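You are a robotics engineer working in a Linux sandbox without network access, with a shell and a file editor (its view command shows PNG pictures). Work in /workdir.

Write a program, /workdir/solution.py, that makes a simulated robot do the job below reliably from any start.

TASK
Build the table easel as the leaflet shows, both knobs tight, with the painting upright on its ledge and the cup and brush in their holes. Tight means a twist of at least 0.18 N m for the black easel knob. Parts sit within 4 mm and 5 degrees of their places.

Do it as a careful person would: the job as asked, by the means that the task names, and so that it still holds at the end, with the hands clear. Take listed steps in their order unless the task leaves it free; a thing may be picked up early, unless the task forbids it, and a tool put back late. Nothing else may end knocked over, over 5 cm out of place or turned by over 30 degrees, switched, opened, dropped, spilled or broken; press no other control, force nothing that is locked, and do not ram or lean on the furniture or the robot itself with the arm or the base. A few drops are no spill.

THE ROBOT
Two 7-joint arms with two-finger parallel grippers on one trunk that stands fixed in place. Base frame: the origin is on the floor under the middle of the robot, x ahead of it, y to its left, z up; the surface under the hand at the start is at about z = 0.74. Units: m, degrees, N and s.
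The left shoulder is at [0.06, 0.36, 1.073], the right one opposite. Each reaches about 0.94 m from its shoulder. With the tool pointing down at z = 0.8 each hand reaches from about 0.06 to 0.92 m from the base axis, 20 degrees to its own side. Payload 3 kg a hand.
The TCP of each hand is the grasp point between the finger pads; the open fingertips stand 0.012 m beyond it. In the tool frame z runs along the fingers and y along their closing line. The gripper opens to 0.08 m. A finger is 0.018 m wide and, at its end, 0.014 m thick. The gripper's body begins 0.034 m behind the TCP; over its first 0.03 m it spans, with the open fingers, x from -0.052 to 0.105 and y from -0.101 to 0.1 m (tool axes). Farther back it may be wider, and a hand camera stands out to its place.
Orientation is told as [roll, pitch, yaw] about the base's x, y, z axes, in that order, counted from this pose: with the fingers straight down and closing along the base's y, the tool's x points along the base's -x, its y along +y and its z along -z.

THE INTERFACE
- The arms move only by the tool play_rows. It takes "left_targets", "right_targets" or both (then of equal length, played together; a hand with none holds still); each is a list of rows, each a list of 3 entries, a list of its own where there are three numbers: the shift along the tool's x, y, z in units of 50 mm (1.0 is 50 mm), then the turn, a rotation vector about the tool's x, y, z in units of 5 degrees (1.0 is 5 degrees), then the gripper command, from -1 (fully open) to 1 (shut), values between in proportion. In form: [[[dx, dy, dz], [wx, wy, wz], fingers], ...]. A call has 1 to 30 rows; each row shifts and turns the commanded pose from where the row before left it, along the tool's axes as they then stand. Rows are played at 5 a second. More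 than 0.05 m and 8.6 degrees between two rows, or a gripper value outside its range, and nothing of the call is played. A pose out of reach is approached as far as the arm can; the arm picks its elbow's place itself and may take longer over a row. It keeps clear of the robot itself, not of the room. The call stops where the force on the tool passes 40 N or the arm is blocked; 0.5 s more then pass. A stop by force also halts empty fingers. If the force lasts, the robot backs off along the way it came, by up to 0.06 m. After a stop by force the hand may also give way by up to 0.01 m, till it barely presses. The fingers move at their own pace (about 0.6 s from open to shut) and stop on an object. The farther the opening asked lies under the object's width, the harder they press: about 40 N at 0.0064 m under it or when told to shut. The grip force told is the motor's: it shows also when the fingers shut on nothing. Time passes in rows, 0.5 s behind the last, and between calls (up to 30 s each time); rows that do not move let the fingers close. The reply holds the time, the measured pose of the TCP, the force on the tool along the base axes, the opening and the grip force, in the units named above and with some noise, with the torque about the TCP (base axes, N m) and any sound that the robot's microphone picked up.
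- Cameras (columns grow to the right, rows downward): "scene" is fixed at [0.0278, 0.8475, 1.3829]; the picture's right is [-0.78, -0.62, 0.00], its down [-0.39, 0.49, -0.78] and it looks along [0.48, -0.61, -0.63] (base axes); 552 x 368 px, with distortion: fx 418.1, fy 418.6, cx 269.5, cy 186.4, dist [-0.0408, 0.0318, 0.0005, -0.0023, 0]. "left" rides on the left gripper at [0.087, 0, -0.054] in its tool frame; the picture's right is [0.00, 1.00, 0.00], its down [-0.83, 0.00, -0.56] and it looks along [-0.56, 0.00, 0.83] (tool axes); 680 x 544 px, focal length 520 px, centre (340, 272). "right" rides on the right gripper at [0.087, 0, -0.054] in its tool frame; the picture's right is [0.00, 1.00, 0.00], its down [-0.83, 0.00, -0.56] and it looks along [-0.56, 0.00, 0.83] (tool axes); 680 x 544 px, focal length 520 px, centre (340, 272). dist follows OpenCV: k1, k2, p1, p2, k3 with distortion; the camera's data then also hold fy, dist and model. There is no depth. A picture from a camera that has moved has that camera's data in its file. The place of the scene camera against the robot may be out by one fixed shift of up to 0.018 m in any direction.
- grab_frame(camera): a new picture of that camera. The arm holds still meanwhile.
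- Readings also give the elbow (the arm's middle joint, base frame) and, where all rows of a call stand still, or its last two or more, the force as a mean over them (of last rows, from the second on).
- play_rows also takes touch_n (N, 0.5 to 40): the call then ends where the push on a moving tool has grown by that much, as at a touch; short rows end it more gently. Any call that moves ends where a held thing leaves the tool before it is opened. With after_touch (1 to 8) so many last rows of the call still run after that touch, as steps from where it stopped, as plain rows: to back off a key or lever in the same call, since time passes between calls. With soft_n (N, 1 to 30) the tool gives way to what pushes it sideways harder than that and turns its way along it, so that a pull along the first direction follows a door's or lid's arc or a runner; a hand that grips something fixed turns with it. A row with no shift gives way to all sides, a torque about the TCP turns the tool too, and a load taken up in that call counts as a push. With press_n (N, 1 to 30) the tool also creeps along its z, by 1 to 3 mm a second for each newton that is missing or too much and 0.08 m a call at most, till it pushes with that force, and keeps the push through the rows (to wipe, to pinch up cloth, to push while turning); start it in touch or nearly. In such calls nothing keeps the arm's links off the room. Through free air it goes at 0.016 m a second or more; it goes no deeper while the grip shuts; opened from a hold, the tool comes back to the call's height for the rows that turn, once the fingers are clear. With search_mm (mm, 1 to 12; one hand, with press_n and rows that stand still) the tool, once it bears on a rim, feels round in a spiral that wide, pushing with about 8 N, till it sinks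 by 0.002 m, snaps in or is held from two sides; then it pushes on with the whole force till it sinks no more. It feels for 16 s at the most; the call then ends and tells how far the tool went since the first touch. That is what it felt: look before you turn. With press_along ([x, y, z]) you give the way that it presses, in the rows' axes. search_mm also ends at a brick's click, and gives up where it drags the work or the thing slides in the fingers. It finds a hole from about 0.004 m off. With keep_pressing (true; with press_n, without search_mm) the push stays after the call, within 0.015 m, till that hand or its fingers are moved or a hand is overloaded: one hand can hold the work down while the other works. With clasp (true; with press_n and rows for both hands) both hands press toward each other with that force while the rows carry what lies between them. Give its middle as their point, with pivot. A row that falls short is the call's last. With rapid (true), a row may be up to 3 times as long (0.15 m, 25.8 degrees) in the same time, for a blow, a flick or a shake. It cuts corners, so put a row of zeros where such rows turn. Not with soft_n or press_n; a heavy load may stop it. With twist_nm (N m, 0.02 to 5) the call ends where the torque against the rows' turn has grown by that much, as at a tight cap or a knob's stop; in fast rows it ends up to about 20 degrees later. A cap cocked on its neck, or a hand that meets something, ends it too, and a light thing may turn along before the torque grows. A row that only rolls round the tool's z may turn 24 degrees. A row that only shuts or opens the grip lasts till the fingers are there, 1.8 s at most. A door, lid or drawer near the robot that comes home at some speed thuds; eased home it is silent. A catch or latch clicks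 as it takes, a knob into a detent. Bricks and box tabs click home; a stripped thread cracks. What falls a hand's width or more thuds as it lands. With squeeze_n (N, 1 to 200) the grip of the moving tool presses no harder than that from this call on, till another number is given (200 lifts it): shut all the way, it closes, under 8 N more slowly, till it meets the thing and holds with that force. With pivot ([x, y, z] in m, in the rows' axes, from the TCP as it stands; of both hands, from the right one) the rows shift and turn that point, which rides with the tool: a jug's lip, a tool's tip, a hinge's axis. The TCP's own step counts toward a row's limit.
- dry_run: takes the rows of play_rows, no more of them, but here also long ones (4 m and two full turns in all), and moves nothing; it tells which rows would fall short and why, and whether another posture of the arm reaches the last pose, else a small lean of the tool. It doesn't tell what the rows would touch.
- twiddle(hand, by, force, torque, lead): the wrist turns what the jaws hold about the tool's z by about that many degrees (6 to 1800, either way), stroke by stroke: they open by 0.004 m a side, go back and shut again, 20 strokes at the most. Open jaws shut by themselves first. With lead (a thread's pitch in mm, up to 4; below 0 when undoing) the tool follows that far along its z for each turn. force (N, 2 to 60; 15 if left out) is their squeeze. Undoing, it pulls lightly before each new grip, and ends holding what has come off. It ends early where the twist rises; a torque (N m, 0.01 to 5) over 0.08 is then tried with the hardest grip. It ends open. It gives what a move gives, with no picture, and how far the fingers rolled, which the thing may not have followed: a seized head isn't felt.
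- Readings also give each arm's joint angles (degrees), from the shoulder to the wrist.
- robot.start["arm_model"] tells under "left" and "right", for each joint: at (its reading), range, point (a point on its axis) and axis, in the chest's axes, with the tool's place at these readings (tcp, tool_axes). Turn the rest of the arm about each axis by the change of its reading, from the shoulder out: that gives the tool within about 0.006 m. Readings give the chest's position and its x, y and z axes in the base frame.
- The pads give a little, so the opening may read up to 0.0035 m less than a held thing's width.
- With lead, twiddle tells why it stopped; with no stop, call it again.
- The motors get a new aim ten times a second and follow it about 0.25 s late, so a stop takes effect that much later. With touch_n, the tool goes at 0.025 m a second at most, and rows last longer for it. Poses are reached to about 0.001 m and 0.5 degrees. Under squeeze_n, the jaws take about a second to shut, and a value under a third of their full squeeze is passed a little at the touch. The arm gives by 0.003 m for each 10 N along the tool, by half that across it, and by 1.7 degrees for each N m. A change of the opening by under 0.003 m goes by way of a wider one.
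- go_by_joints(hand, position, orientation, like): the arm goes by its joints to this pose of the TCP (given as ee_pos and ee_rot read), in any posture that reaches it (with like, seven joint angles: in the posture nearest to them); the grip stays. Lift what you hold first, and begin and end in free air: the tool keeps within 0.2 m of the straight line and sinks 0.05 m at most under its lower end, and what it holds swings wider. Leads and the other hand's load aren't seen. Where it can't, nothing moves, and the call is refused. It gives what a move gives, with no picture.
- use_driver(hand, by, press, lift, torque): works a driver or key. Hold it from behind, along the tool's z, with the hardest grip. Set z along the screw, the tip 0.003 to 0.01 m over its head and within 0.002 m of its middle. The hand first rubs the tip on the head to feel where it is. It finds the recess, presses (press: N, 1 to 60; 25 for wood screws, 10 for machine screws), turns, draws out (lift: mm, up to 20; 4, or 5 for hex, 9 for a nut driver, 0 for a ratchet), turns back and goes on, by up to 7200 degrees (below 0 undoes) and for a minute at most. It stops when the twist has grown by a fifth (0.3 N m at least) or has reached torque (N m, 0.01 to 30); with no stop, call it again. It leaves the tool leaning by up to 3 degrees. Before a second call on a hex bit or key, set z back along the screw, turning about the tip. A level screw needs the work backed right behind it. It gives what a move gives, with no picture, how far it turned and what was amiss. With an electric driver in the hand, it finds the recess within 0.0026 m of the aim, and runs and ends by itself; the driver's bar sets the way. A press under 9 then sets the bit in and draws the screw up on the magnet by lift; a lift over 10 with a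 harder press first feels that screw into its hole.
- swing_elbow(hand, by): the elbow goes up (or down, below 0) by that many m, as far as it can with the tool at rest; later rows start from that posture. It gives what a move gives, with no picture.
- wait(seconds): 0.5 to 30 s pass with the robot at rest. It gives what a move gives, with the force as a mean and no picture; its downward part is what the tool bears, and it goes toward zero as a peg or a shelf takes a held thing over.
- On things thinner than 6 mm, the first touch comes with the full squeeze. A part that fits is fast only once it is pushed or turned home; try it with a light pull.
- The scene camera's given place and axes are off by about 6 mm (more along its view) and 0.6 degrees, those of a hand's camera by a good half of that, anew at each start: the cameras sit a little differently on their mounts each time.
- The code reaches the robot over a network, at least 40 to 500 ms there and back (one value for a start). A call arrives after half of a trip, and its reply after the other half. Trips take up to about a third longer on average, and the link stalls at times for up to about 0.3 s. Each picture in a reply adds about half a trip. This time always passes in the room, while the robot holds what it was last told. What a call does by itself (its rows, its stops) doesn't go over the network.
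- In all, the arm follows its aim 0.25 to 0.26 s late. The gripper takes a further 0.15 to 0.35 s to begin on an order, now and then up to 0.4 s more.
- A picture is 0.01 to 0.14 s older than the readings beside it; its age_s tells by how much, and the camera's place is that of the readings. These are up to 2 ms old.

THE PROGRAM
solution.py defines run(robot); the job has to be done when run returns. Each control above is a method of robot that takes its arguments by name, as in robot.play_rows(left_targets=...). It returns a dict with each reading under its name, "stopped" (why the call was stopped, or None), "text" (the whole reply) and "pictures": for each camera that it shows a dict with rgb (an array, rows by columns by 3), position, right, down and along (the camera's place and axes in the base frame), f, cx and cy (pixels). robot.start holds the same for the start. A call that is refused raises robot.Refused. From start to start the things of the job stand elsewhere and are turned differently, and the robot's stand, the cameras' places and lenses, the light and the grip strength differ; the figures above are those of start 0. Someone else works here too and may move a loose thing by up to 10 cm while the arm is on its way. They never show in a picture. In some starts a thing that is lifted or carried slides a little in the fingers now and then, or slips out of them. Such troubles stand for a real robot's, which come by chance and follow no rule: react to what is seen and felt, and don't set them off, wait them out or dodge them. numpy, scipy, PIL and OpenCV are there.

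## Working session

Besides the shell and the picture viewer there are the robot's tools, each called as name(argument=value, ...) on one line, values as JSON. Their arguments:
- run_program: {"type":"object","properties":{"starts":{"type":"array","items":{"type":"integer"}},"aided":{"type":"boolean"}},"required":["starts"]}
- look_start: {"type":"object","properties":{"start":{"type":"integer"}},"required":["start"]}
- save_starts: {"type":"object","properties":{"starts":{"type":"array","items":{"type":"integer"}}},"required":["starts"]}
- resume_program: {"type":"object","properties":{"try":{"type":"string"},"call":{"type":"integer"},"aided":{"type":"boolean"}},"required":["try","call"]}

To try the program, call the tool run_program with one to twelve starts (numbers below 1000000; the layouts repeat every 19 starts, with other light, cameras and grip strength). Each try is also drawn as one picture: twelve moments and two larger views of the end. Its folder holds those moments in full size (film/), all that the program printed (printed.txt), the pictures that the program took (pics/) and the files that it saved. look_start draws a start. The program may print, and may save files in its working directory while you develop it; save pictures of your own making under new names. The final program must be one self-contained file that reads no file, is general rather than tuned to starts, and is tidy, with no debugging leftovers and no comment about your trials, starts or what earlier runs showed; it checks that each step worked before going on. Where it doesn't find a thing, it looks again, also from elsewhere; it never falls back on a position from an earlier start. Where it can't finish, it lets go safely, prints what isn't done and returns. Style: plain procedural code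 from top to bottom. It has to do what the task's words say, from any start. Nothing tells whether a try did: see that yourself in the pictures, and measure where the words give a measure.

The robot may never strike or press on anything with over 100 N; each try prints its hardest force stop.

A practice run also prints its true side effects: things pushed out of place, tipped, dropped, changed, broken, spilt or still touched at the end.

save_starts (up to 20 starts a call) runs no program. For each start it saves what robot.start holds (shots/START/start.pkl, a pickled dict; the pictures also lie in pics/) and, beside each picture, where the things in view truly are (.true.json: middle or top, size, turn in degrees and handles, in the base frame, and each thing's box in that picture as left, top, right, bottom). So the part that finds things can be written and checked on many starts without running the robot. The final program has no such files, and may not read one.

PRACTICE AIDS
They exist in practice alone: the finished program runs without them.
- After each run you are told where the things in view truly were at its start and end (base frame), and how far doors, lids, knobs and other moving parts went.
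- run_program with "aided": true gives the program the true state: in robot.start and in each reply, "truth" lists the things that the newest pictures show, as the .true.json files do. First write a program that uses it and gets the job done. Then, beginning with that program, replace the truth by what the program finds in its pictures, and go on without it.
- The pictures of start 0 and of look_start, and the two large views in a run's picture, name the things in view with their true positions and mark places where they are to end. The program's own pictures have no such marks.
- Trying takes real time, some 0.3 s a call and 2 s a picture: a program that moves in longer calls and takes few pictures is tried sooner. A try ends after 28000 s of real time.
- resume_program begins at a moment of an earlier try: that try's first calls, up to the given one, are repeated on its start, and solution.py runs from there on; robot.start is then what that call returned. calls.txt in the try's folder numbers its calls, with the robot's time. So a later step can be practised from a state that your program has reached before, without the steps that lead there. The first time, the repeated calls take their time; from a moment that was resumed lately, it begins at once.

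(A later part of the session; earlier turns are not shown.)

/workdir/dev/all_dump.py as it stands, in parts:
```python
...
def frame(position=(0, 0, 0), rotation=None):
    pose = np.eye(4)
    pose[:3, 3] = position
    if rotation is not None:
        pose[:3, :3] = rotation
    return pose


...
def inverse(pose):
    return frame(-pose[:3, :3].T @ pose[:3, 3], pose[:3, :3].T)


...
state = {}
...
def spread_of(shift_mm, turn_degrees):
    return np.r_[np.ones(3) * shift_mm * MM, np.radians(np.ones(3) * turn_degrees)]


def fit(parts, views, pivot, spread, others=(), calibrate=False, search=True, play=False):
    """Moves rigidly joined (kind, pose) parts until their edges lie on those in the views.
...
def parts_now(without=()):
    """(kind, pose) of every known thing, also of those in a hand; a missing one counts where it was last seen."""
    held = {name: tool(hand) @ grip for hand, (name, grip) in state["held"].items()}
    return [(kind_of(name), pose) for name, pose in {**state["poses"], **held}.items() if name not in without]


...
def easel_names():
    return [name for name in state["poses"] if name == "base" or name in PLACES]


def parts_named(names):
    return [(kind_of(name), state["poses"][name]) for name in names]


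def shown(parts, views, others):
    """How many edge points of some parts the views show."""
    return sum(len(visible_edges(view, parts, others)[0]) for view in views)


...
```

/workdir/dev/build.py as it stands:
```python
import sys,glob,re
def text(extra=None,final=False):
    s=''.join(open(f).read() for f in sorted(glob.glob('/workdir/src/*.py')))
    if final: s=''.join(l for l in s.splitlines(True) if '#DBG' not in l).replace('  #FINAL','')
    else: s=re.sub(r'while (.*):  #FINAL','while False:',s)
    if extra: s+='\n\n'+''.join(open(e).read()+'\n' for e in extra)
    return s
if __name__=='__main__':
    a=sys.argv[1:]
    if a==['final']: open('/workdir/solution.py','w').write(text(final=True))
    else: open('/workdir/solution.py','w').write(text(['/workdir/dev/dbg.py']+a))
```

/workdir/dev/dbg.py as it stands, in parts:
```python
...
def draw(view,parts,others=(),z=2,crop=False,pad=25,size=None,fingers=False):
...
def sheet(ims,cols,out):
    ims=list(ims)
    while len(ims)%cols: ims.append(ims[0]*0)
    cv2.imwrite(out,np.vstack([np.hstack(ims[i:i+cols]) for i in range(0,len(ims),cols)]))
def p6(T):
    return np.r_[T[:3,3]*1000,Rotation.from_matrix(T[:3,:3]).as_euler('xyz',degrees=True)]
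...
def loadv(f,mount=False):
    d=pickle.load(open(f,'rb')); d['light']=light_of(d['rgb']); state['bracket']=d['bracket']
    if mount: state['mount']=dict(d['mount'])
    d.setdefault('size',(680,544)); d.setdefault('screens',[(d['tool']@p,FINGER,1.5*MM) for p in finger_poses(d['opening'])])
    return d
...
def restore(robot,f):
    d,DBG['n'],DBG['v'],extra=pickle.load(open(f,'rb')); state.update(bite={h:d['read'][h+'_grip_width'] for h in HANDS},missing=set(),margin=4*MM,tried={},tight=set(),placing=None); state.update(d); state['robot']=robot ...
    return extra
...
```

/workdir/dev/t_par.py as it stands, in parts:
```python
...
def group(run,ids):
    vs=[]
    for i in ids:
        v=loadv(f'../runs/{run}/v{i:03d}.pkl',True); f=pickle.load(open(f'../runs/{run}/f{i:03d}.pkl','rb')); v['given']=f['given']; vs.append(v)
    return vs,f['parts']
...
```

```bash
cd /workdir; cat > dev/t_hop.py <<'E'
import re,glob,collections
import numpy as np
for kind in ('ledge','slat','rail','painting'):
    print('==',kind); n=0
    for f in sorted(glob.glob('runs/04[0-9]_start*/dev.txt')+glob.glob('runs/050_start*/dev.txt')):
        cur=None; seq=[]
        def flush():
            global seq,n
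            if seq:
                n+=1
                if any('S' in s for s in seq if s[0]=='h') or any(s[0]=='p' for s in seq): print(f[5:16],' '.join(seq))
            seq=[]
        for l in open(f):
            m=re.match(r'\s+load (\w+)',l)
            if m: flush(); cur=m.group(1)
            if cur!=kind: continue
            m=re.match(r'\s+(hop|pushed \d+|home) (\[.*?\] )?\[(.*?)\] F \[(.*?)\]',l)
            if m:
                v=[float(x) for x in m.group(3).split()]
                seq.append('%s%.1f%s'%({'hop':'h','home':'H'}.get(m.group(1),'p'),v[2],'S' if 'STOP' in l else ''))
            if re.match(r'[a-z]',l): seq.append('!'+l.strip()[-14:]) if seq else 0
        flush()
    print(n)
E
python3 dev/t_hop.py | cut -c1-250
```

```text
== ledge
044_start25 h209.1S h209.1S h208.6S h209.6S h209.1S h209.3S h208.6S h208.5S h208.8S h208.4S h208.7S h208.4S h208.5S !does not go in
044_start25 h209.6S h209.7S h209.5S h209.5S h209.0S h209.2S h209.2S h202.2 h194.6 H70.1S
044_start31 h207.9S h207.7S h201.6 h201.7S h193.8 H68.9S
045_start39 h207.5S h201.3 h194.5 H68.6S
045_start40 h208.2S h207.5S h207.7S h206.9S h207.3S h202.1 h201.1S h201.2S h194.5 H68.4S
045_start42 h207.9S h207.7S h202.3 h195.3 H69.1S
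045_start43 h207.0S h201.8 h194.6 H67.4 !of the fingers
045_start44 h204.3S h195.4 H192.8S !ped on its way !t where it was !t where it was !t where it was !t where it was
045_start46 h208.7S h208.9S h208.7S h202.0 h195.1 H68.3S
045_start48 h209.3S h209.3S h208.1S h208.4S h207.9S h208.3S h208.2S h207.6S h207.8S h208.2S h208.2S h207.7S h208.2S h203.2S h199.5S h194.4 H68.7S
046_start50 h209.0S h203.1 h193.4 H68.9S
046_start52 h208.6S h202.1 h194.5 H68.6S
046_start53 h207.9S h201.4 h195.8 H68.9S
046_start54 h207.8S h207.8S h202.2 h194.9 H69.2S
046_start56 h201.8 h201.0S h201.0S h200.3S h200.7S h200.7S h200.5S h200.2S h200.3S h194.3 H68.7S
046_start58 h207.7S h209.5S h208.2S h209.2S h208.1S h200.7 h194.7 H69.2S
046_start59 h208.1S h208.3S h202.0 h193.9 H68.7S
049_start0/ h201.7 h201.6S h202.2S h201.5S h201.6S h194.6 H69.1S !of the fingers
049_start16 h202.4 h201.3S h201.8S h201.6S h201.5S h194.5 H68.6S
049_start18 h208.1S h208.1S h207.9S h207.5S h207.6S h207.6S h207.5S h201.9 h195.0 H69.3S
049_start3/ h208.3S h208.4S h201.9 h194.3 H68.8S
049_start5/ h202.2 h202.2S h202.1S h201.9S h202.5S h193.9 H69.4S
049_start7/ h208.3S h208.2S h207.9S h208.0S h207.8S h202.4 h194.4 H68.7S !of the fingers
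049_start9/ h201.4 h202.2S h195.0 H69.2S
050_start79 h208.6S h208.9S h208.4S h201.7 h194.8 H69.1S
050_start83 h209.2S h208.8S h208.6S h208.7S h208.8S h208.8S h208.6S h201.4 h195.1 H69.6S
050_start85 h202.6 h201.3S h202.4S h200.9S h200.6S h200.6S h201.4S h201.2S h201.2S h194.6 H69.9S
050_start89 h207.8S h201.6 h200.1S h200.3S h200.4S h200.8S h200.5S h200.6S h200.8S h200.4S h200.9S h200.5S h200.5S h200.0S h200.4S h200.6S h194.9 H68.4S
050_start91 h209.4S h209.4S h208.8S h201.9 h194.7 H69.6S
050_start94 h201.9 h196.2S H195.8S p194.7 p194.2 p192.3 p192.2 !does not go in
52
== slat
041_start16 h207.0S h206.9S h206.8S h202.9 h200.8S h195.4 H165.1S !t where it was !suits the slat
044_start29 h202.9 h201.2S h194.7 H121.4S
045_start45 h202.1S h194.2 H179.2S !t where it was !t where it was !of the fingers !t where it was !suits the slat !t where it was !suits the slat !suits the slat !suits the slat !suits the slat !suits the slat
050_start91 h208.8S h208.9S h201.2 h194.2 H118.6
142
== rail
044_start29 h226.4S h226.1S h226.1S h226.1S h226.2S h225.9S h226.0S h225.8S h226.1S h225.6S h226.0S h225.9S h225.9S !does not go in
044_start29 h225.8S h225.7S h225.7S h225.7S h225.6S h225.6S h225.4S h225.7S h225.7S h225.6S h225.7S h225.6S h225.7S !does not go in
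044_start29 h226.1S h226.0S h226.0S h226.0S h225.9S h226.0S h226.2S h225.9S h225.7S h226.2S h226.1S h226.0S h225.8S !does not go in
044_start31 h226.3S h221.6 h214.0 H204.6S
044_start34 h225.2S h225.2S h225.3S h225.1S h221.2 h213.7 H203.9S
045_start40 h227.1S h220.1 h214.2 H204.4S
045_start45 h221.8S h221.2S h221.0S h221.6S h221.2S h220.7S h221.1S h220.9S h221.5S h220.8S h221.3S h221.1S h221.4S h221.3S h221.6S h221.2S h221.5S h221.6S h221.4S h221.2S h221.5S h221.2S !does not go in
045_start45 h222.0S h221.1S h220.8S h221.1S h221.1S h220.6S h221.1S h220.4S h220.9S h220.8S h221.4S h221.4S h221.0S h221.3S h221.3S h220.6S h221.2S h221.5S h221.2S h220.4S h221.2S h220.8S !does not go in
045_start45 h225.9S h221.2 h221.1S h221.3S h220.1S h221.2S h220.7S h221.2S h221.2S h221.0S h220.2S h220.8S h220.6S h220.4S h221.4S h221.1S h220.5S h221.5S h213.3 H210.9S p210.8 p210.7 p210.7 p210.7 !does not go in
045_start45 h222.0S h221.8S h221.4S h221.7S h221.9S h221.5S h221.9S h221.7S h221.8S h221.4S h221.7S h221.9S h221.4S h221.7S h222.6S h220.4S h221.1S h221.4S h221.8S h221.5S h221.8S h221.3S !does not go in
045_start47 h226.3S h220.6 h214.7 H204.9S
049_start0/ h227.2S h226.8S h227.4S h221.2 h213.5 H205.1S
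049_start10 h226.3S h220.4 h213.1 H204.1S
050_start78 h225.6S h226.4S h226.2S h226.1S h225.7S h220.6 h213.5 H203.9S
050_start79 h227.4S h220.6 h213.1 H204.9S
050_start84 h227.6S h226.9S h227.0S h227.0S h226.9S h226.8S h226.9S h226.9S h221.6 h214.0 H205.1S
52
== painting
044_start22 h87.5S h83.0 H79.8S
049_start3/ h83.9 H82.4S p82.0
050_start88 h84.8 H82.7S p82.2 p81.9
41
```

```bash
cd /workdir; cat > dev/t_hop2.py <<'E'
import re,glob,collections,sys
import numpy as np
kind=sys.argv[1]
for f in sorted(glob.glob('runs/04[5-9]_start*/dev.txt')+glob.glob('runs/050_start*/dev.txt')):
    cur=None; seq=[]; plan=''; err=''; refit=[]
    for l in open(f):
        m=re.match(r'\s+plan \S+ %s.*? (left|right) (\[.*\])'%kind,l)
        if m: plan=m.group(1)[0]+re.sub(r'\s+',' ',m.group(2))
        m=re.match(r'\s+ERR %s \w+ (.*)'%kind,l)
        if m: err=re.sub(r'\s+',' ',m.group(1))
        m=re.match(r'\s+load (\w+)',l)
        if m: cur=m.group(1)
        if cur!=kind: continue
        m=re.match(r'\s+hop (\[.*?\]) \[(.*?)\] F \[(.*?)\]',l)
        if m and 'STOP' not in l: seq.append(np.array([float(x) for x in m.group(1)[1:-1].split()]).round(1))
        if l.startswith('    home') : print(f[5:16],plan,*seq,err); seq=[]
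E
python3 dev/t_hop2.py ledge | cut -c1-250
```

```text
045_start39 l[ 0. -43. 26.5 180. 0. 0. ] [0.  1.2] [0. 0.] [-1.1 0.3 0.9] [-0.7 -0.1 0.5] [-0.8 -1.2 0.5]
045_start40 l[ 0. -43. 26.5 180. 0. 180. ] [ 1.  -0.6] [ 0.  -1.2] [ 0.8 -0.7 0.3] [-0.9 -0.8 0.5] [ 1.6 -1.3 0.5]
045_start42 l[ 0. -43. 26.5 180. 0. 180. ] [ 0.  -1.2] [0. 0.] [-0.7 1.4 0.7] [-1.8 1.6 0.5] [-0.1 1.3 0.5]
045_start43 l[ 0. -43. 26.5 180. 0. 0. ] [0.  1.2] [0. 0.] [0.6 0.3 1.3] [ 0.5 -0.3 0.5] [1.4 0.3 0.5]
045_start44 l[ 0. -43. 26.5 180. 0. 180. ] [0. 0.] [0.9 0.7 1.2] [0.3 1. 0.5] [1.2 0.3 0.5]
045_start45 l[ 0. -43. 26.5 180. 0. 180. ] [0. 0.] [0. 0.] [-0.4 -1.1 1.3] [ 0.3 -0.7 0.5] [ 1.1 -0.9 0.5]
045_start46 l[ 0. -43. 26.5 180. 0. 0. ] [1.  0.6] [0. 0.] [ 1.2 -0.7 1.7] [-0.9 -1.1 0.5] [ 1.3 -1. 0.5]
045_start47 r[ 0. -43. 26.5 180. 0. 0. ] [0. 0.] [0. 0.] [-0.9 -0.2 0.5] [-0.2 -0.3 0.5] [-0.1 -0.1 0.5]
045_start48 l[ 0. -43. 26.5 180. 0. 180. ] [0.  1.2] [ 2.7 -0.8 1.4] [-0.9 -1. 0.5] [3.4 0.1 0.5]
045_start49 l[ 0. -43. 26.5 180. 0. 180. ] [0. 0.] [0. 0.] [-0.9 0.8 0.5] [-1.5 1.2 0.5] [-0.2 1.2 0.5]
046_start50 l[ 0. -43. 26.5 180. 0. 180. ] [0.  1.2] [0. 0.] [0.3 1.3 1.4] [-0.8 0. 0.5] [ 1.4 -0.1 0.5]
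046_start51 l[ 0. -43. 26.5 180. 0. 0. ] [0. 0.] [0. 0.] [-0.5 0.1 0.5] [0. 1. 0.5] [1.6 0.9 0.5]
046_start52 l[ 0. -43. 26.5 180. 0. 0. ] [0.  1.2] [0. 0.] [ 0.7 -0.8 1.7] [ 0. -0.2 0.5] [ 1.4 -0.3 0.5]
046_start53 l[ 0. -43. 26.5 180. 0. 180. ] [0.  1.2] [0. 0.] [-0.4 0.2 1.6] [-0.8 0.7 0.5] [-0.9 -0.2 0.5]
046_start54 l[ 0. -43. 26.5 180. 0. 0. ] [ 0.  -1.2] [0. 0.] [-2.3 -0.3 1.7] [-3. -0.2 0.5] [-0.5 -0.4 0.5]
046_start55 l[ 0. -43. 26.5 180. 0. 0. ] [0. 0.] [0. 0.] [0.1 0.6 0.6] [-0.7 0.1 0.5] [0. 0. 0.5]
046_start56 l[ 0. -43. 26.5 180. 0. 0. ] [0. 0.] [-2.2  0. ] [ 0.4 -0.1 1.1] [ 1.4 -0.7 0.4] [ 3.3 -0.1 0.4]
046_start57 l[ 0. -43. 26.5 180. 0. 0. ] [0. 0.] [0. 0.] [-2.2 1.3 1. ] [-1.5 1.1 0.5] [-1. 1.4 0.5]
046_start58 l[ 0. -43. 26.5 180. 0. 0. ] [ 1.  -0.6] [0. 0.] [-2.5 -0.2 1.5] [-3.3 0.7 0.5] [-1.9 1.3 0.5]
046_start59 l[ 0. -43. 26.5 180. 0. 180. ] [ 0.  -1.2] [0. 0.] [1.3 0.2 0.3] [0.1 0.6 0.5] [1.2 0.1 0.5]
046_start60 l[ 0. -43. 26.5 180. 0. 180. ] [0. 0.] [0. 0.] [-1. 0.1 1. ] [-2.2 -0.6 0.5] [1. 0.2 0.5]
046_start61 l[ 0. -43. 26.5 180. 0. 180. ] [0. 0.] [0. 0.] [-1.8 1.3 1.4] [-2.9 1.7 0.5] [-1.8 1.7 0.5]
049_start0/ l[ 0. -43. 26.5 180. 0. 0. ] [0. 0.] [-1.  -0.6] [-2.7 0.8 0.3] [-1.4 1.4 0.5] [-0.7 1. 0.5]
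049_start10 l[ 0. -43. 26.5 180. 0. 180. ] [0. 0.] [0. 0.] [-1.6 -0.1 1.1] [-2.2 -1. 0.5] [-1.1 -0.5 0.5]
049_start16 l[ 0. -43. 26.5 180. 0. 180. ] [0. 0.] [-1.  -0.6] [ 0.6 -0.6 1.3] [ 0.1 -0.3 0.5] [ 1.7 -1.2 0.5]
049_start18 l[ 0. -43. 26.5 180. 0. 180. ] [2.2 0. ] [0. 0.] [-1.3 -0.7 1.3] [-2.3 0. 0.5] [1.8 0.5 0.4]
049_start3/ l[ 0. -43. 26.5 180. 0. 180. ] [ 0.  -1.2] [0. 0.] [-0.7 -0.1 1.6] [-1.2 -0.6 0.5] [-0.5 -1.1 0.5]
049_start5/ l[ 0. -43. 26.5 180. 0. 180. ] [0. 0.] [-1.  -0.6] [-0. -0.8 1.5] [-0.6 -0. 0.5] [1.5 0.7 0.5]
049_start7/ l[ 0. -43. 26.5 180. 0. 180. ] [ 1.  -0.6] [0. 0.] [-1.8 0.3 1.2] [-3.1 0.3 0.5] [-1.4 0.3 -0.5]
049_start9/ r[ 0. -43. 26.5 180. 0. 0. ] [0. 0.] [0.  1.2] [-2.3 1.7 0.9] [-1.4 1.1 0.5] [-0.8 0.4 0.5]
050_start76 l[ 0. -43. 26.5 180. 0. 0. ] [0. 0.] [0. 0.] [-0.8 -0.7 1. ] [-1.3 -0.5 0.5] [-0.4 -0.7 0.5]
050_start77 l[ 0. -43. 26.5 180. 0. 0. ] [0. 0.] [0. 0.] [-2.4 -1.1 1.4] [-2.4 -0. 0.5] [-0.6 -0.6 -0.5]
050_start78 l[ 0. -43. 26.5 180. 0. 0. ] [0. 0.] [0. 0.] [0.3 0.6 0.7] [-1.2 -0.3 0.5] [-0.3 0.3 0.5]
050_start79 l[ 0. -43. 26.5 180. 0. 180. ] [1.  0.6] [0. 0.] [-0.8 0.4 1.1] [-2. 0.1 0.5] [ 0. -0.3 0.5]
050_start83 l[ 0. -43. 26.5 180. 0. 180. ] [2.2 0. ] [0. 0.] [-1.5 -0.8 1.8] [-3.6 -1.4 0.5] [ 0.6 -0.9 0.5]
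050_start84 l[ 0. -43. 26.5 180. 0. 0. ] [0. 0.] [0. 0.] [1.1 0.9 0.7] [0.2 1.7 0.5] [0.6 1.4 0.5]
050_start85 r[ 0. -43. 26.5 180. 0. 0. ] [0. 0.] [-2.2  0. ] [-2.9 -1. 1.6] [-0.6 -1.4 0.5] [-0.7 -0.9 0.5]
050_start86 l[ 0. -43. 26.5 180. 0. 180. ] [0. 0.] [0. 0.] [-0.3 0. 1.5] [-1.4 1.1 0.5] [0.9 0.1 0.5]
050_start88 l[ 0. -43. 26.5 180. 0. 180. ] [0. 0.] [0. 0.] [-3. 0.3 0.5] [-2.6 1.2 0.5] [-2.2 0.9 0.5]
050_start89 l[ 0. -43. 26.5 180. 0. 0. ] [0.  1.2] [-4.2  0. ] [-1.6 -1.1 0.8] [-2. -0.2 0.5] [ 0.3 -0.5 0.5]
050_start91 l[ 0. -43. 26.5 180. 0. 180. ] [1.  0.6] [0. 0.] [ 0.2 -2. 1.6] [-0.6 -1.6 0.5] [ 0.8 -2. 0.5]
050_start94 l[ 0. -43. 26.5 180. 0. 180. ] [0. 0.] [-1.4 -0.3 1.3] [-0.6 1.2 0.5] [ 1.1 -0.2 0.5]
```

```bash
cd /workdir; grep -nE "^[a-zA-Z]|watch|find base|easel 0|== call" runs/050_start84/dev.txt | tail -50 | cut -c1-200; cat dev/env.py; grep -hE "watch 0|easel 0" runs/04[6-9]_start*/dev.txt runs/050_start*/dev.txt | awk '{print $1,$2}' | sort | uniq -c; sed -n '/^def fit(/,/^def [a-z_]*(.*XX/p' src/30_fit.py | head -70
```

```text
28:== call 119 done base t=199 cpu=31 real=329 rss=215
37:== call 148 relay upright right t=243 cpu=35 real=408 rss=225
64:== call 210 done upright right t=347 cpu=39 real=558 rss=232
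72:upright left: the upright slipped out of the fingers
73:== call 234 trouble t=385 cpu=40 real=585 rss=232
100:== call 301 done upright left t=490 cpu=51 real=813 rss=254
108:== call 327 relay brace left t=532 cpu=57 real=891 rss=254
134:== call 376 done brace left t=607 cpu=63 real=1038 rss=254
165:== call 441 done brace right t=709 cpu=73 real=1226 rss=254
200:== call 510 done peg left t=824 cpu=77 real=1439 rss=254
228:== call 570 done peg right t=915 cpu=82 real=1599 rss=267
258:== call 631 done ledge placed t=1006 cpu=88 real=1775 rss=267
289:== call 697 done slat low t=1099 cpu=102 real=1961 rss=267
298:== call 729 relay slat middle t=1154 cpu=109 real=2035 rss=267
331:== call 797 done slat middle t=1256 cpu=122 real=2148 rss=267
339:== call 829 relay slat high t=1311 cpu=127 real=2187 rss=267
370:== call 889 done slat high t=1397 cpu=137 real=2337 rss=267
409:== call 1017 done rail placed t=1551 cpu=145 real=2604 rss=267
423:== call 1065 caught t=1617 cpu=149 real=2723 rss=267
438:== call 1088 done knob left t=1731 cpu=151 real=2964 rss=267
442:== call 1095 done peg left t=1749 cpu=152 real=2985 rss=267
447:== call 1107 done peg right t=1778 cpu=152 real=3019 rss=267
460:== call 1148 caught t=1834 cpu=155 real=3113 rss=267
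474:== call 1170 done knob right t=1934 cpu=158 real=3324 rss=267
478:== call 1183 done peg left t=1959 cpu=159 real=3350 rss=267
484:== call 1195 done peg right t=1990 cpu=159 real=3389 rss=267
511:== call 1241 done painting placed t=2062 cpu=167 real=3476 rss=267
532:    watch 0.42 174
533:brush placed: the base is not where it was
534:== call 1290 trouble t=2138 cpu=174 real=3544 rss=267
535:    find base 0.33 [509.6  203.13 739.95  -0.01   0.02   0.63] [([0.509, 0.202, 0.753], 1.0, 0)] [175, 176, 177]
540:    find base 0.39 [509.77 202.95 740.18   0.01   0.01   0.76] [([0.509, 0.202, 0.753], 1.0, 0)] [178, 179, 180, 181, 182, 183, 184, 185]
541:brush placed: the base is not to be found
542:== call 1332 trouble t=2198 cpu=178 real=3582 rss=267
543:    find base 0.31 [509.59 203.26 740.02  -0.01   0.02   0.67] [([0.509, 0.202, 0.753], 1.0, 0)] [186, 187, 188]
547:    find base 0.39 [509.86 203.   740.57  -0.     0.     0.71] [([0.509, 0.202, 0.753], 1.0, 0)] [189, 190, 191, 192, 193, 194, 195, 196]
548:brush placed: the base is not to be found
549:== call 1373 trouble t=2255 cpu=181 real=3617 rss=267
550:GAVE UP brush placed
552:    find base 0.33 [509.6  203.18 740.04   0.01   0.02   0.7 ] [([0.509, 0.202, 0.753], 1.0, 0)] [197, 198, 199]
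553:    find base 0.39 [509.8  203.05 740.58  -0.01  -0.01   0.69] [([0.509, 0.202, 0.753], 1.0, 0)] [200, 201, 202, 203, 204, 205, 206, 207]
554:cup placed: the base is not to be found
555:== call 1413 trouble t=2309 cpu=184 real=3649 rss=267
557:    find base 0.33 [509.79 203.02 740.17  -0.02   0.01   0.7 ] [([0.509, 0.202, 0.753], 1.0, 0)] [208, 209, 210]
561:    find base 0.41 [509.77 203.24 740.43  -0.    -0.01   0.73] [([0.509, 0.202, 0.753], 1.0, 0)] [211, 212, 213, 214, 215, 216, 217, 218]
605:== call 1506 done cup placed t=2449 cpu=199 real=3752 rss=267
609:== call 1512 done peg left t=2467 cpu=200 real=3760 rss=267
613:== call 1526 done peg right t=2496 cpu=200 real=3771 rss=267
618:== call 1531 done painting placed t=2510 cpu=202 real=3779 rss=267
620:Not done: brush placed
import sys,re,glob,time; sys.path.insert(0,'/workdir/dev')
import build
exec(compile(build.text(['/workdir/dev/dbg.py']),'/workdir/dev/all_dump.py','exec'))
open('/workdir/dev/all_dump.py','w').write(build.text(['/workdir/dev/dbg.py']))
      1 easel 0.29
      1 easel 0.53
      1 watch 0.18
      1 watch 0.34
      1 watch 0.37
      1 watch 0.42
      3 watch 0.48
      1 watch 0.50
def fit(parts, views, pivot, spread, others=(), calibrate=False, search=True, play=False):
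    """Moves rigidly joined (kind, pose) parts until their edges lie on those in the views.

    spread is how far they may be off, along and about the pivot's axes. With calibrate the cameras' mounts are fitted too.
    With play each view may be a little off by itself, most of all in depth: rounded edges make a thing look small.
    Returns the move (base frame) and the share of edge points that match.
    """
    step, views = np.zeros(6), [dict(view) for view in views]
    hands = [hand for hand in HANDS if calibrate and any(view["hand"] == hand for view in views)]
    middle = np.mean([apply(pose, SHAPES[kind]["middle"]) for kind, pose in parts], axis=0)
    rays = [middle - camera_of(view)[:3, 3] for view in views if play]
    sights, slips = [frame(middle, align(Z, unit(ray))) for ray in rays], np.zeros((len(rays), 6))
    prior = np.concatenate([spread] + [spread_of(4, 0.5)] * len(hands) + [spread_of([0.6, 0.6, 20 * np.linalg.norm(ray)], 0.2) for ray in rays])
    stages = [None] * search + [8.0, 5.0, 3.0] * calibrate + [4.0] * play + [2.0, 1.2, 0.8]
    for scale in stages:
        move = pivot @ small_move(step) @ inverse(pivot)
        placed = [(kind, move @ pose) for kind, pose in parts]
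        reach = 36 if scale is None else int(2.5 * scale + 3)
        light, rates, weight = [], [], []
        for index, view in enumerate(views):
            points, tangents = visible_edges(view, placed, others)
            if len(points):
                pixels, along, gain, share = edge_courses(view, points, tangents)
                mounts = [-twist_rates(points, gain, camera_of(view)) * (hand == view["hand"]) for hand in hands]
                light.append(edge_profiles(view, pixels, along, reach))
                plays = [twist_rates(points, gain, sight) * (k == index) for k, sight in enumerate(sights)]
                rates.append(np.hstack([twist_rates(points, gain, shifted(pivot, pivot[:3, :3] @ step[:3]))] + mounts + plays))
                weight.append(share)
        if sum(map(len, weight)) < 12:
            return np.eye(4), 0.0
        light, rates, weight = np.vstack(light), np.vstack(rates), np.concatenate(weight)
        if scale is None:
            step = best_start(steepness(np.cbrt(light)), rates[:, :6], weight, spread)
            continue
        places, strength = edge_peaks(light)
        mounts = [np.r_[state["mount"][hand][:3, 3], turn_between(np.eye(4), state["mount"][hand])] for hand in hands]
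        so_far, change = np.concatenate([step, *mounts, *slips]), np.zeros(len(prior))
        for _ in range(8):
            miss = places - (rates @ change)[:, None]
            match = strength * np.exp(-0.5 * (miss / scale) ** 2)
            chosen = np.arange(len(miss)), match.argmax(1)
            trust = match[chosen] * weight / max(1.0, 0.5 * scale) ** 2 * min(1.0, 300 / weight.sum()) ** 0.5
            normal = rates.T @ (rates * trust[:, None]) + np.diag(prior ** -2)
            change = np.linalg.solve(normal, rates.T @ (trust * places[chosen]) - so_far / prior ** 2)
        step = np.r_[step[:3] + change[:3], (Rotation.from_rotvec(change[3:6]) * Rotation.from_rotvec(step[3:])).as_rotvec()]
        for hand, extra in zip(hands, change[6:].reshape(-1, 6)):
            state["mount"][hand] = state["mount"][hand] @ small_move(extra)
        for view, sight, slip, extra in zip(views, sights, slips, change[6:].reshape(-1, 6)):
            view["given"] = sight @ small_move(-extra) @ inverse(sight) @ view["given"]
            slip += extra
    return pivot @ small_move(step) @ inverse(pivot), (weight * (match[chosen] > 0.2)).sum() / weight.sum()
```

```bash
cd /workdir; export OMP_NUM_THREADS=1 OPENBLAS_NUM_THREADS=1; cat > dev/t_b.py <<'E'
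from env import *
R='/workdir/runs/050_start84/'
restore(None,R+'c1290.pkl')
names=easel_names(); rest=parts_now(names); last=state['poses']['base']
for ids in ([174],[175,176,177],range(178,186),[186,187,188]):
    views=[loadv(R+'v%03d.pkl'%i) for i in ids]
    for d in ((0,0,0),(0.012,0,0),(0.02,0.02,0),(0,-0.03,0),(0.06,0,0)):
        sh=frame(d)
        parts=[(k,sh@p) for k,p in parts_named(names)]
        mv,q=fit(parts,views,sh@last,spread_of([3,3,0.01],[0.01,0.01,1.5]),rest,play=True)
        mv2,q2=fit(parts,views,sh@last,spread_of(3,0.7),rest)
        print(list(ids),d,'%.2f %.2f'%(q,q2),p6(inverse(last)@mv@sh@last)[[0,1,5]],[shown(parts,[v],rest) for v in views])
v=loadv(R+'v174.pkl'); v2=loadv(R+'v176.pkl')
sheet([draw(v,parts_named(names),rest,z=1.2),draw(v2,parts_named(names),rest,z=1.2)],2,'/workdir/dev/a.png')
E
cd dev; python3 t_b.py; grep -E "watch 0.(18|34|37)" ../runs/04[6-9]_start*/dev.txt ../runs/050_start*/dev.txt
```

```text
[174] (0, 0, 0) 0.33 0.42 [-4.55  0.19 -2.67] [727]
[174] (0.012, 0, 0) 0.20 0.20 [16.83 -4.57 -1.08] [709]
[174] (0.02, 0.02, 0) 0.25 0.25 [19.74 17.8  -1.08] [625]
[174] (0, -0.03, 0) 0.15 0.16 [ -6.84 -30.69  -0.31] [830]
[174] (0.06, 0, 0) 0.33 0.25 [ 64.25 -10.93  -4.23] [543]
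[175, 176, 177] (0, 0, 0) 0.44 0.36 [-7.07 -4.36 -1.82] [1649, 1697, 1548]
[175, 176, 177] (0.012, 0, 0) 0.32 0.26 [ 8.31 -5.13 -1.25] [1579, 1733, 1611]
[175, 176, 177] (0.02, 0.02, 0) 0.20 0.18 [20.89 16.34 -2.28] [1562, 1751, 1406]
[175, 176, 177] (0, -0.03, 0) 0.25 0.22 [ -4.85 -31.96   0.04] [1625, 1627, 1620]
[175, 176, 177] (0.06, 0, 0) 0.35 0.23 [ 58.63 -12.18  -3.52] [1351, 1685, 1366]
[178, 179, 180, 181, 182, 183, 184, 185] (0, 0, 0) 0.79 0.76 [-7.36 -7.15 -4.34] [1328, 1225, 209, 524, 1344, 898, 0, 0]
[178, 179, 180, 181, 182, 183, 184, 185] (0.012, 0, 0) 0.48 0.35 [ 7.38 -7.89 -4.2 ] [1341, 1272, 298, 572, 1292, 996, 0, 0]
[178, 179, 180, 181, 182, 183, 184, 185] (0.02, 0.02, 0) 0.29 0.26 [16.83 14.3  -1.92] [1372, 1245, 337, 729, 1145, 961, 0, 0]
[178, 179, 180, 181, 182, 183, 184, 185] (0, -0.03, 0) 0.29 0.29 [ -6.68 -29.49  -0.2 ] [1541, 1334, 195, 347, 1534, 894, 7, 0]
[178, 179, 180, 181, 182, 183, 184, 185] (0.06, 0, 0) 0.32 0.22 [ 56.93 -12.18  -4.3 ] [1473, 1404, 667, 659, 1197, 1141, 0, 0]
[186, 187, 188] (0, 0, 0) 0.45 0.31 [-6.45 -5.65 -2.65] [1714, 1739, 1656]
[186, 187, 188] (0.012, 0, 0) 0.29 0.27 [13.96 -5.93 -1.21] [1677, 1746, 1643]
[186, 187, 188] (0.02, 0.02, 0) 0.19 0.18 [20.72 12.35 -0.24] [1641, 1793, 1512]
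[186, 187, 188] (0, -0.03, 0) 0.25 0.22 [ -3.63 -25.72   1.46] [1645, 1617, 1745]
[186, 187, 188] (0.06, 0, 0) 0.33 0.26 [ 55.33 -12.58  -4.08] [1356, 1492, 1449]
../runs/046_start56/dev.txt:    watch 0.18 72
../runs/050_start94/dev.txt:    watch 0.37 114
../runs/050_start94/dev.txt:    watch 0.34 126
```

View /workdir/dev/a.png

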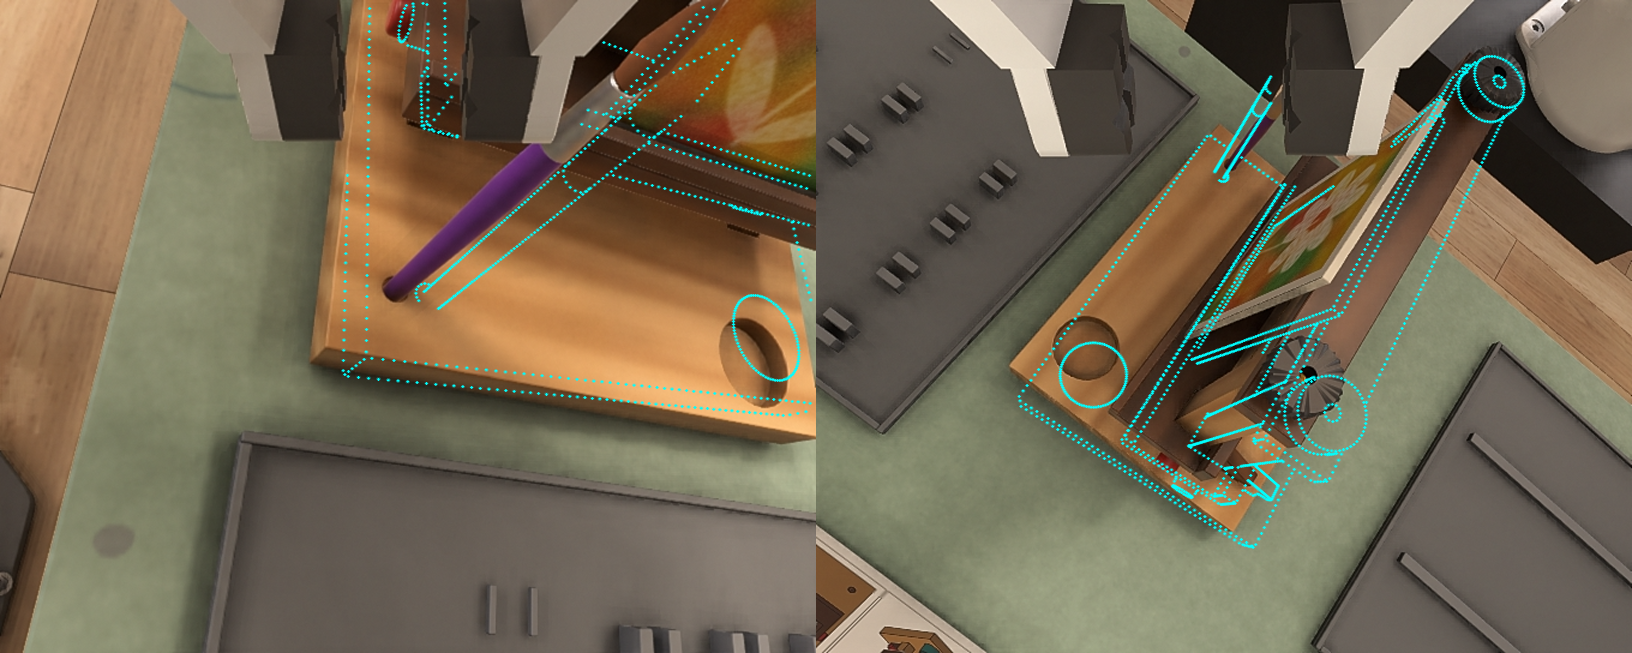

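```bash
cd /workdir; sed -n 486,534p runs/050_start84/dev.txt | cut -c1-200; awk '/^12(6[5-9]|7[0-9]|8[0-6]) /{p=1} /^1287 /{p=0} p' runs/050_start84/log.txt | cut -c1-220
```

```text
    RESYNC left 0.006302021918026022 0.15764801432866685
    view 158 48 doubt 0.25
    look_at painting 0.98 [ 0.05  1.42 -0.63 -0.16  0.11 -0.07]
  plan 0.0 painting left [  0.    0.  153.5 180.    0.  180. ]  drop 0
    RESYNC left 0.005305809725179484 0.20899737218821066
    last look 1.00 [-0.37  0.13 -0.06]
    pick painting width 3.0 [-0.74 -0.1   0.28 -0.02 -0.01 -0.05] dz 0.0 9.75 0.0
    ERR painting placed [-0.7 -0.1  3.6] [ 1.  -0.1 -0. ]
    view 161 14 doubt 0.74
    RESYNC right 0.007231915544095228 0.32442831073550354
    view 162 13 doubt 0.37
    RESYNC right 0.007013389246550571 0.163920907568133
    view 163 12 doubt 0.36
    anchor 161 0.88 0.84 [ 0.41 -0.51 -0.54] [ 0.11 -0.73  0.21  0.12  0.1  -0.15]
    anchor 162 0.88 0.91 [ 0.41 -0.51 -0.54] [ 0.79  0.84 -0.31  0.15  0.06 -0.13]
    anchor 163 0.88 0.90 [ 0.41 -0.51 -0.54] [ 0.02  0.5   0.26  0.06  0.07 -0.1 ]
    anchor 164 0.88 0.94 [ 0.41 -0.51 -0.54] [-3.03 -0.03  0.66  0.54 -0.67  0.48]
    load painting 0.95 [-1.78  0.58  2.72  0.14  0.08 -0.01] 250 195 191 122
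    ERR painting placed [ 0.9 -0.2  0.8] [ 1.4 -0.7 -0. ]
    hop [0. 0.] [  0.17 -10.69  84.37  -3.78  -0.1    0.08] F [ 1.19 -0.11  0.  ] T [-0.03 -0.03  0.02] w2.8 
    home [  0.73 -13.26  81.27  -3.78  -0.1    0.08] F [-0.04 -0.4   0.2 ] T [0.03 0.04 0.01] w2.8 STOP
    view 165 118 doubt 0.48
    anchor 165 0.82 0.82 [-0.41  0.62  0.15] [-0.2  -0.02 -0.27 -0.32 -0.17  0.02]
    TRUE painting placed [0.73 5.69 0.18] yaw 0.0 tilt 8 base err [ 1.05 -0.01  0.58]
    seat 1.6 mm 1.3 deg 0.98 1.00 [ 0.11  1.55  1.53  1.23 -0.02 -0.1 ]
== call 1241 done painting placed t=2062 cpu=167 real=3476 rss=267
    view 166 53 doubt 2.02
    view 167 52 doubt 0.41
    look_at brush 0.90 [ 1.67 -1.15 -1.5  -0.28 -0.16  0.  ]
  plan 0.0 brush right [  0.   0. 124. 180.   0.   0.]  drop 0
    last look 0.69 [-1.52 -0.15  0.83]
    pick brush width 8.1 [ 0.25  0.11  0.42  0.14  0.07 -0.1 ] dz 0.0 9.75 0.0
    ERR brush placed [-0.3  0.3 -0.3] [ 1. -0. -0.]
    view 170 10 doubt 2.76
    view 171 9 doubt 2.72
    view 172 8 doubt 2.72
    anchor 170 0.74 0.77 [ 0.55 -0.09 -0.45] [-0.59  1.62  0.47  0.53  0.08 -0.08]
    anchor 171 0.74 0.70 [ 0.55 -0.09 -0.45] [-0.53  0.91  0.78  0.23 -0.06 -0.09]
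    anchor 172 0.74 0.72 [ 0.55 -0.09 -0.45] [ 0.02  0.77 -0.62  0.58  0.07  0.09]
    anchor 173 0.74 0.83 [ 0.55 -0.09 -0.45] [-0.64 -0.57  0.72  0.09 -0.05  0.2 ]
    load brush 0.86 [ 0.05 -1.01  0.47 -0.17 -0.18 -0.  ] 111 118 0 146
    ERR brush placed [ 0.9 -0.1 -1. ] [ 1.6 -0.2 -0. ]
    leans 11.9 11.9 11.9 11.9 6.4 -5.2 -8.1 -10.8
    touch [ -96.83  -60.52   23.59   -8.86    5.04 -104.76] F [-0.04 -0.4   1.3 ] T [-0.07  0.02 -0.  ] w8.1 STOP
    stood [ -94.    -64.68   12.69    0.04   -0.56 -104.64] F [-0.24  0.72  0.7 ] T [0.08 0.09 0.01] w8.2 
    pushed 5 [ -93.79  -64.58    4.39    0.24   -0.66 -104.54] F [-1.31  1.02  4.3 ] T [ 0.01  0.14 -0.01] w8.2 
    watch 0.42 174
brush placed: the base is not where it was
== call 1290 trouble t=2138 cpu=174 real=3544 rss=267
1265 dry right every row is in reach
1266 play_rows {'right_targets': 5} -> None
    right [424.8 137.3 900.7] [0.1, 0.1, 80.6] F[-0.7, -0.2, 0.6] T[-0.01, -0.02, 0.01] w8.1 g31 q[28.7, 26.7, 26.5, 111.7, -16.3, 45.3, -16.2]
1267 dry left every row is in reach
1268 play_rows {'left_targets': 16} -> None
    left [368.6 439.  923.9] [-75.5, 30.7, -7.4] F[-1.4, -0.4, -0.6] T[-0.01, -0.02, 0.02] w15.8 g0 q[-16.2, 18.5, -22.2, 134.4, 39.6, 104.1, -46.1]
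1269 grab_frame {'camera': 'left'} -> None
1270 dry left every row is in reach
1271 play_rows {'left_targets': 4} -> None
    left [381.  397.2 990.4] [-59.7, 35.8, 1.4] F[0.0, -0.1, 0.3] T[0.03, 0.0, -0.01] w15.8 g0 q[-10.8, -1.0, -19.9, 141.3, 37.6, 96.7, -24.5]
1272 grab_frame {'camera': 'left'} -> None
1273 dry left every row is in reach
1274 play_rows {'left_targets': 11} -> None
    left [ 480.2  365.4 1021.6] [-34.8, -0.9, -56.8] F[-0.5, 0.0, -0.3] T[-0.01, 0.0, 0.02] w15.8 g0 q[0.9, 0.5, -8.7, 124.1, 14.9, 87.4, -69.9]
1275 grab_frame {'camera': 'left'} -> None
1276 grab_frame {'camera': 'right'} -> None
1277 dry left every row is in reach
1278 play_rows {'left_targets': 13} -> None
    left [ 339.8  680.  1202.3] [0.0, -0.1, -0.1] F[0.1, 0.2, 0.4] T[-0.01, 0.02, -0.03] w15.8 g0 q[-21.2, -26.8, -22.3, 124.3, -9.9, 80.9, -39.8]
1279 play_rows {'right_targets': 4} -> None
    right [439.1 127.3 893.8] [8.7, -5.0, 80.4] F[-0.3, 0.0, -0.9] T[-0.03, 0.02, -0.03] w8.1 g31 q[19.3, 29.2, 32.7, 112.1, -7.6, 43.4, -26.6]
1280 play_rows {'right_targets': 1} -> None
    right [440.7 128.9 891.1] [8.7, -5.0, 80.4] F[-0.6, -0.5, 1.1] T[-0.01, 0.03, 0.02] w8.1 g31 q[19.6, 29.8, 32.4, 111.6, -7.9, 43.3, -26.4]
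1281 play_rows {'right_targets': 12, 'touch_n': 1.5} -> stopped in row 10 (right hand): the force on the tool changed by as much as was asked; the commanded pose now lies on the row's line, as far along as the tool got
    right [441.7 128.3 886.2] [8.7, -4.9, 80.4] F[0.0, -0.4, 1.3] T[-0.07, 0.01, 0.0] w8.1 g31 q[19.8, 30.4, 32.1, 111.5, -8.3, 42.9, -26.4]
1282 play_rows {'right_targets': 8, 'press_n': 2, 'press_along': [0.085612709574204, -0.146992393658208, 0.9854256441589054]} -> None
    right [445.8 125.1 881.5] [9.2, -5.2, 80.3] F[-1.9, 1.6, 1.0] T[0.18, 0.21, 0.02] w8.2 g31 q[19.1, 31.0, 32.2, 111.5, -8.0, 42.5, -27.3]
1283 play_rows {'right_targets': 12, 'press_n': 2, 'press_along': [0.09063258019778017, -0.15922318045449005, 0.9830736056942279], 'soft_n': 2} -> None
    right [427.9 139.5 877.1] [-0.2, 0.7, 80.5] F[-0.3, 0.7, 0.7] T[0.07, 0.1, 0.01] w8.2 g31 q[29.4, 29.9, 25.8, 110.7, -19.0, 44.1, -14.5]
1284 play_rows {'right_targets': 10, 'press_n': 5, 'press_along': [-0.012845919013337082, 0.003651303129828528, 0.99991082119865], 'soft_n': 2} -> None
    right [427.7 139.9 868.8] [-0.4, 0.8, 80.6] F[-1.4, 0.9, 4.3] T[0.0, 0.14, -0.01] w8.2 g31 q[29.8, 30.8, 25.3, 110.6, -19.7, 43.3, -14.0]
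1285 play_rows {'right_targets': 1} -> None
    right [427.6 139.8 868.8] [-0.3, 0.8, 80.6] F[0.2, -0.6, 0.1] T[-0.01, 0.0, -0.01] w12.9 g0 q[29.7, 30.8, 25.4, 110.6, -19.6, 43.3, -14.1]
1286 play_rows {'right_targets': 1} -> None
    right [427.6 139.8 868.8] [-0.3, 0.8, 80.6] F[0.8, 0.2, -0.2] T[0.01, -0.02, 0.0] w20.3 g0 q[29.7, 30.8, 25.4, 110.6, -19.6, 43.3, -14.1]
```

```bash
cd /workdir; awk '/^1287 /{p=1} /^1297 /{p=0} p' runs/050_start84/log.txt | cut -c1-220; awk '/^## 128[7-9]/{p=1} /^## 1290/{p=0} p' runs/050_start84/texts.txt | cut -c1-200 | grep -v right_joint | head -70; ls runs/050_start84 | grep -v -E '^[vfc][0-9]+\.' ; sed -n 1280,1295p runs/050_start84/calls.txt | cut -c1-200
```

```text
1287 play_rows {'right_targets': 4} -> None
    right [427.  140.1 900. ] [-0.6, 1.2, 80.6] F[0.5, 0.1, -0.8] T[0.01, 0.02, 0.0] w20.3 g0 q[29.1, 27.6, 26.6, 110.3, -17.9, 46.9, -15.0]
1288 dry right every row is in reach
1289 play_rows {'right_targets': 5} -> None
    right [370.5 123.  883.4] [-23.2, 13.2, 88.4] F[0.0, -0.6, -0.3] T[0.0, -0.02, 0.01] w20.3 g0 q[44.5, 23.0, 19.4, 118.7, -46.0, 50.9, 4.8]
1290 grab_frame {'camera': 'right'} -> None
1291 play_rows {'left_targets': 1} -> None
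    left [ 339.6  680.  1202.3] [0.0, 0.0, -0.1] F[0.0, 0.2, -0.7] T[-0.01, 0.01, 0.03] w25.7 g0 q[-21.2, -26.8, -22.3, 124.3, -10.0, 80.9, -39.9]
1292 play_rows {'right_targets': 1} -> None
    right [370.5 122.9 883.4] [-23.2, 13.1, 88.4] F[0.3, 0.0, -0.9] T[0.01, -0.02, 0.0] w30.4 g0 q[44.5, 23.0, 19.4, 118.7, -46.0, 50.9, 4.8]
1293 dry right every row is in reach
1294 play_rows {'right_targets': 24} -> None
    right [ 339.2 -679.7 1201.9] [-0.3, -0.1, 0.0] F[-0.4, -0.1, -0.6] T[-0.01, 0.01, -0.01] w30.4 g0 q[7.8, -36.8, -42.7, 123.5, -24.2, 85.5, -26.7]
1295 go_by_joints {'hand': 'right', 'position': [0.34, -0.68, 1.2], 'orientation': [0.0, 0.0, 0.0], 'like': [-23.15953341747512, -26.42192332240919, -20.78240354195427, 124.58541212983474, -9.21584896430597, 80.462890134
    right [ 339.5 -680.4 1200.2] [0.0, 0.0, 0.1] F[-0.5, 0.4, -0.2] T[0.01, -0.01, -0.01] w30.4 g0 q[-22.8, -26.5, -21.1, 124.6, -9.4, 80.5, -40.4]
1296 dry left every row is in reach
## 1287
clock: 2134.8
left_ee_pos: [0.3398, 0.68, 1.2022]
left_ee_rot: [0.0, 0.0, -0.1]
left_wrist_force: [-0.3, 1.2, 0.4]
left_wrist_torque: [0.02, 0.03, -0.02]
left_grip_width: 0.0158
left_gripper_force: 0.1
left_joint angles: [-21.2, -26.8, -22.3, 124.3, -9.9, 80.9, -39.8]
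left_elbow: [-0.0239, 0.3636, 1.3885]
right_ee_pos: [0.427, 0.1401, 0.9]
right_ee_rot: [-0.6, 1.2, 80.6]
right_wrist_force: [0.5, 0.1, -0.8]
right_wrist_torque: [0.01, 0.02, 0.0]
right_grip_width: 0.0203
right_gripper_force: 0.1
right_elbow: [0.2309, -0.2251, 1.3199]
right joints allow a turn about the tool's z of: [150.0, -220.0]
chest position: [0.0001, 0.0002, 1.0731]
chest axes: [[1.0, 0.0, -0.0001], [0.0, 1.0, 0.0], [0.0001, 0.0, 1.0]]
## 1289
clock: 2137.9
left_ee_pos: [0.3396, 0.6801, 1.2022]
left_ee_rot: [0.0, 0.0, -0.1]
left_wrist_force: [0.1, 0.0, -0.7]
left_wrist_torque: [0.03, 0.0, -0.02]
left_grip_width: 0.0158
left_gripper_force: 0.0
left_joint angles: [-21.2, -26.8, -22.3, 124.3, -10.0, 80.9, -39.9]
left_elbow: [-0.0239, 0.3636, 1.3885]
right_ee_pos: [0.3705, 0.123, 0.8834]
right_ee_rot: [-23.2, 13.2, 88.4]
right_wrist_force: [0.0, -0.6, -0.3]
right_wrist_torque: [0.0, -0.02, 0.01]
right_grip_width: 0.0203
right_gripper_force: 0.1
right_elbow: [0.1814, -0.2026, 1.3336]
right joints allow a turn about the tool's z of: [120.0, -220.0]
chest position: [-0.0, 0.0003, 1.0731]
chest axes: [[1.0, 0.0, 0.0], [0.0, 1.0, -0.0001], [0.0, 0.0001, 1.0]]
calls.txt
dev.txt
film
film.png
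log.txt
pics
printed.txt
solution.py
survey.txt
texts.txt
1280 2119.9 s play_rows
1281 2122.5 s play_rows
1282 2124.7 s play_rows
1283 2127.8 s play_rows
1284 2130.4 s play_rows
1285 2132.3 s play_rows
1286 2133.3 s play_rows
1287 2134.8 s play_rows
1288 2136.2 s dry_run
1289 2137.9 s play_rows
1290 2138.1 s grab_frame
1291 2139.4 s play_rows
1292 2140.7 s play_rows
1293 2140.8 s dry_run
1294 2147.0 s play_rows
1295 2149.5 s go_by_joints
```

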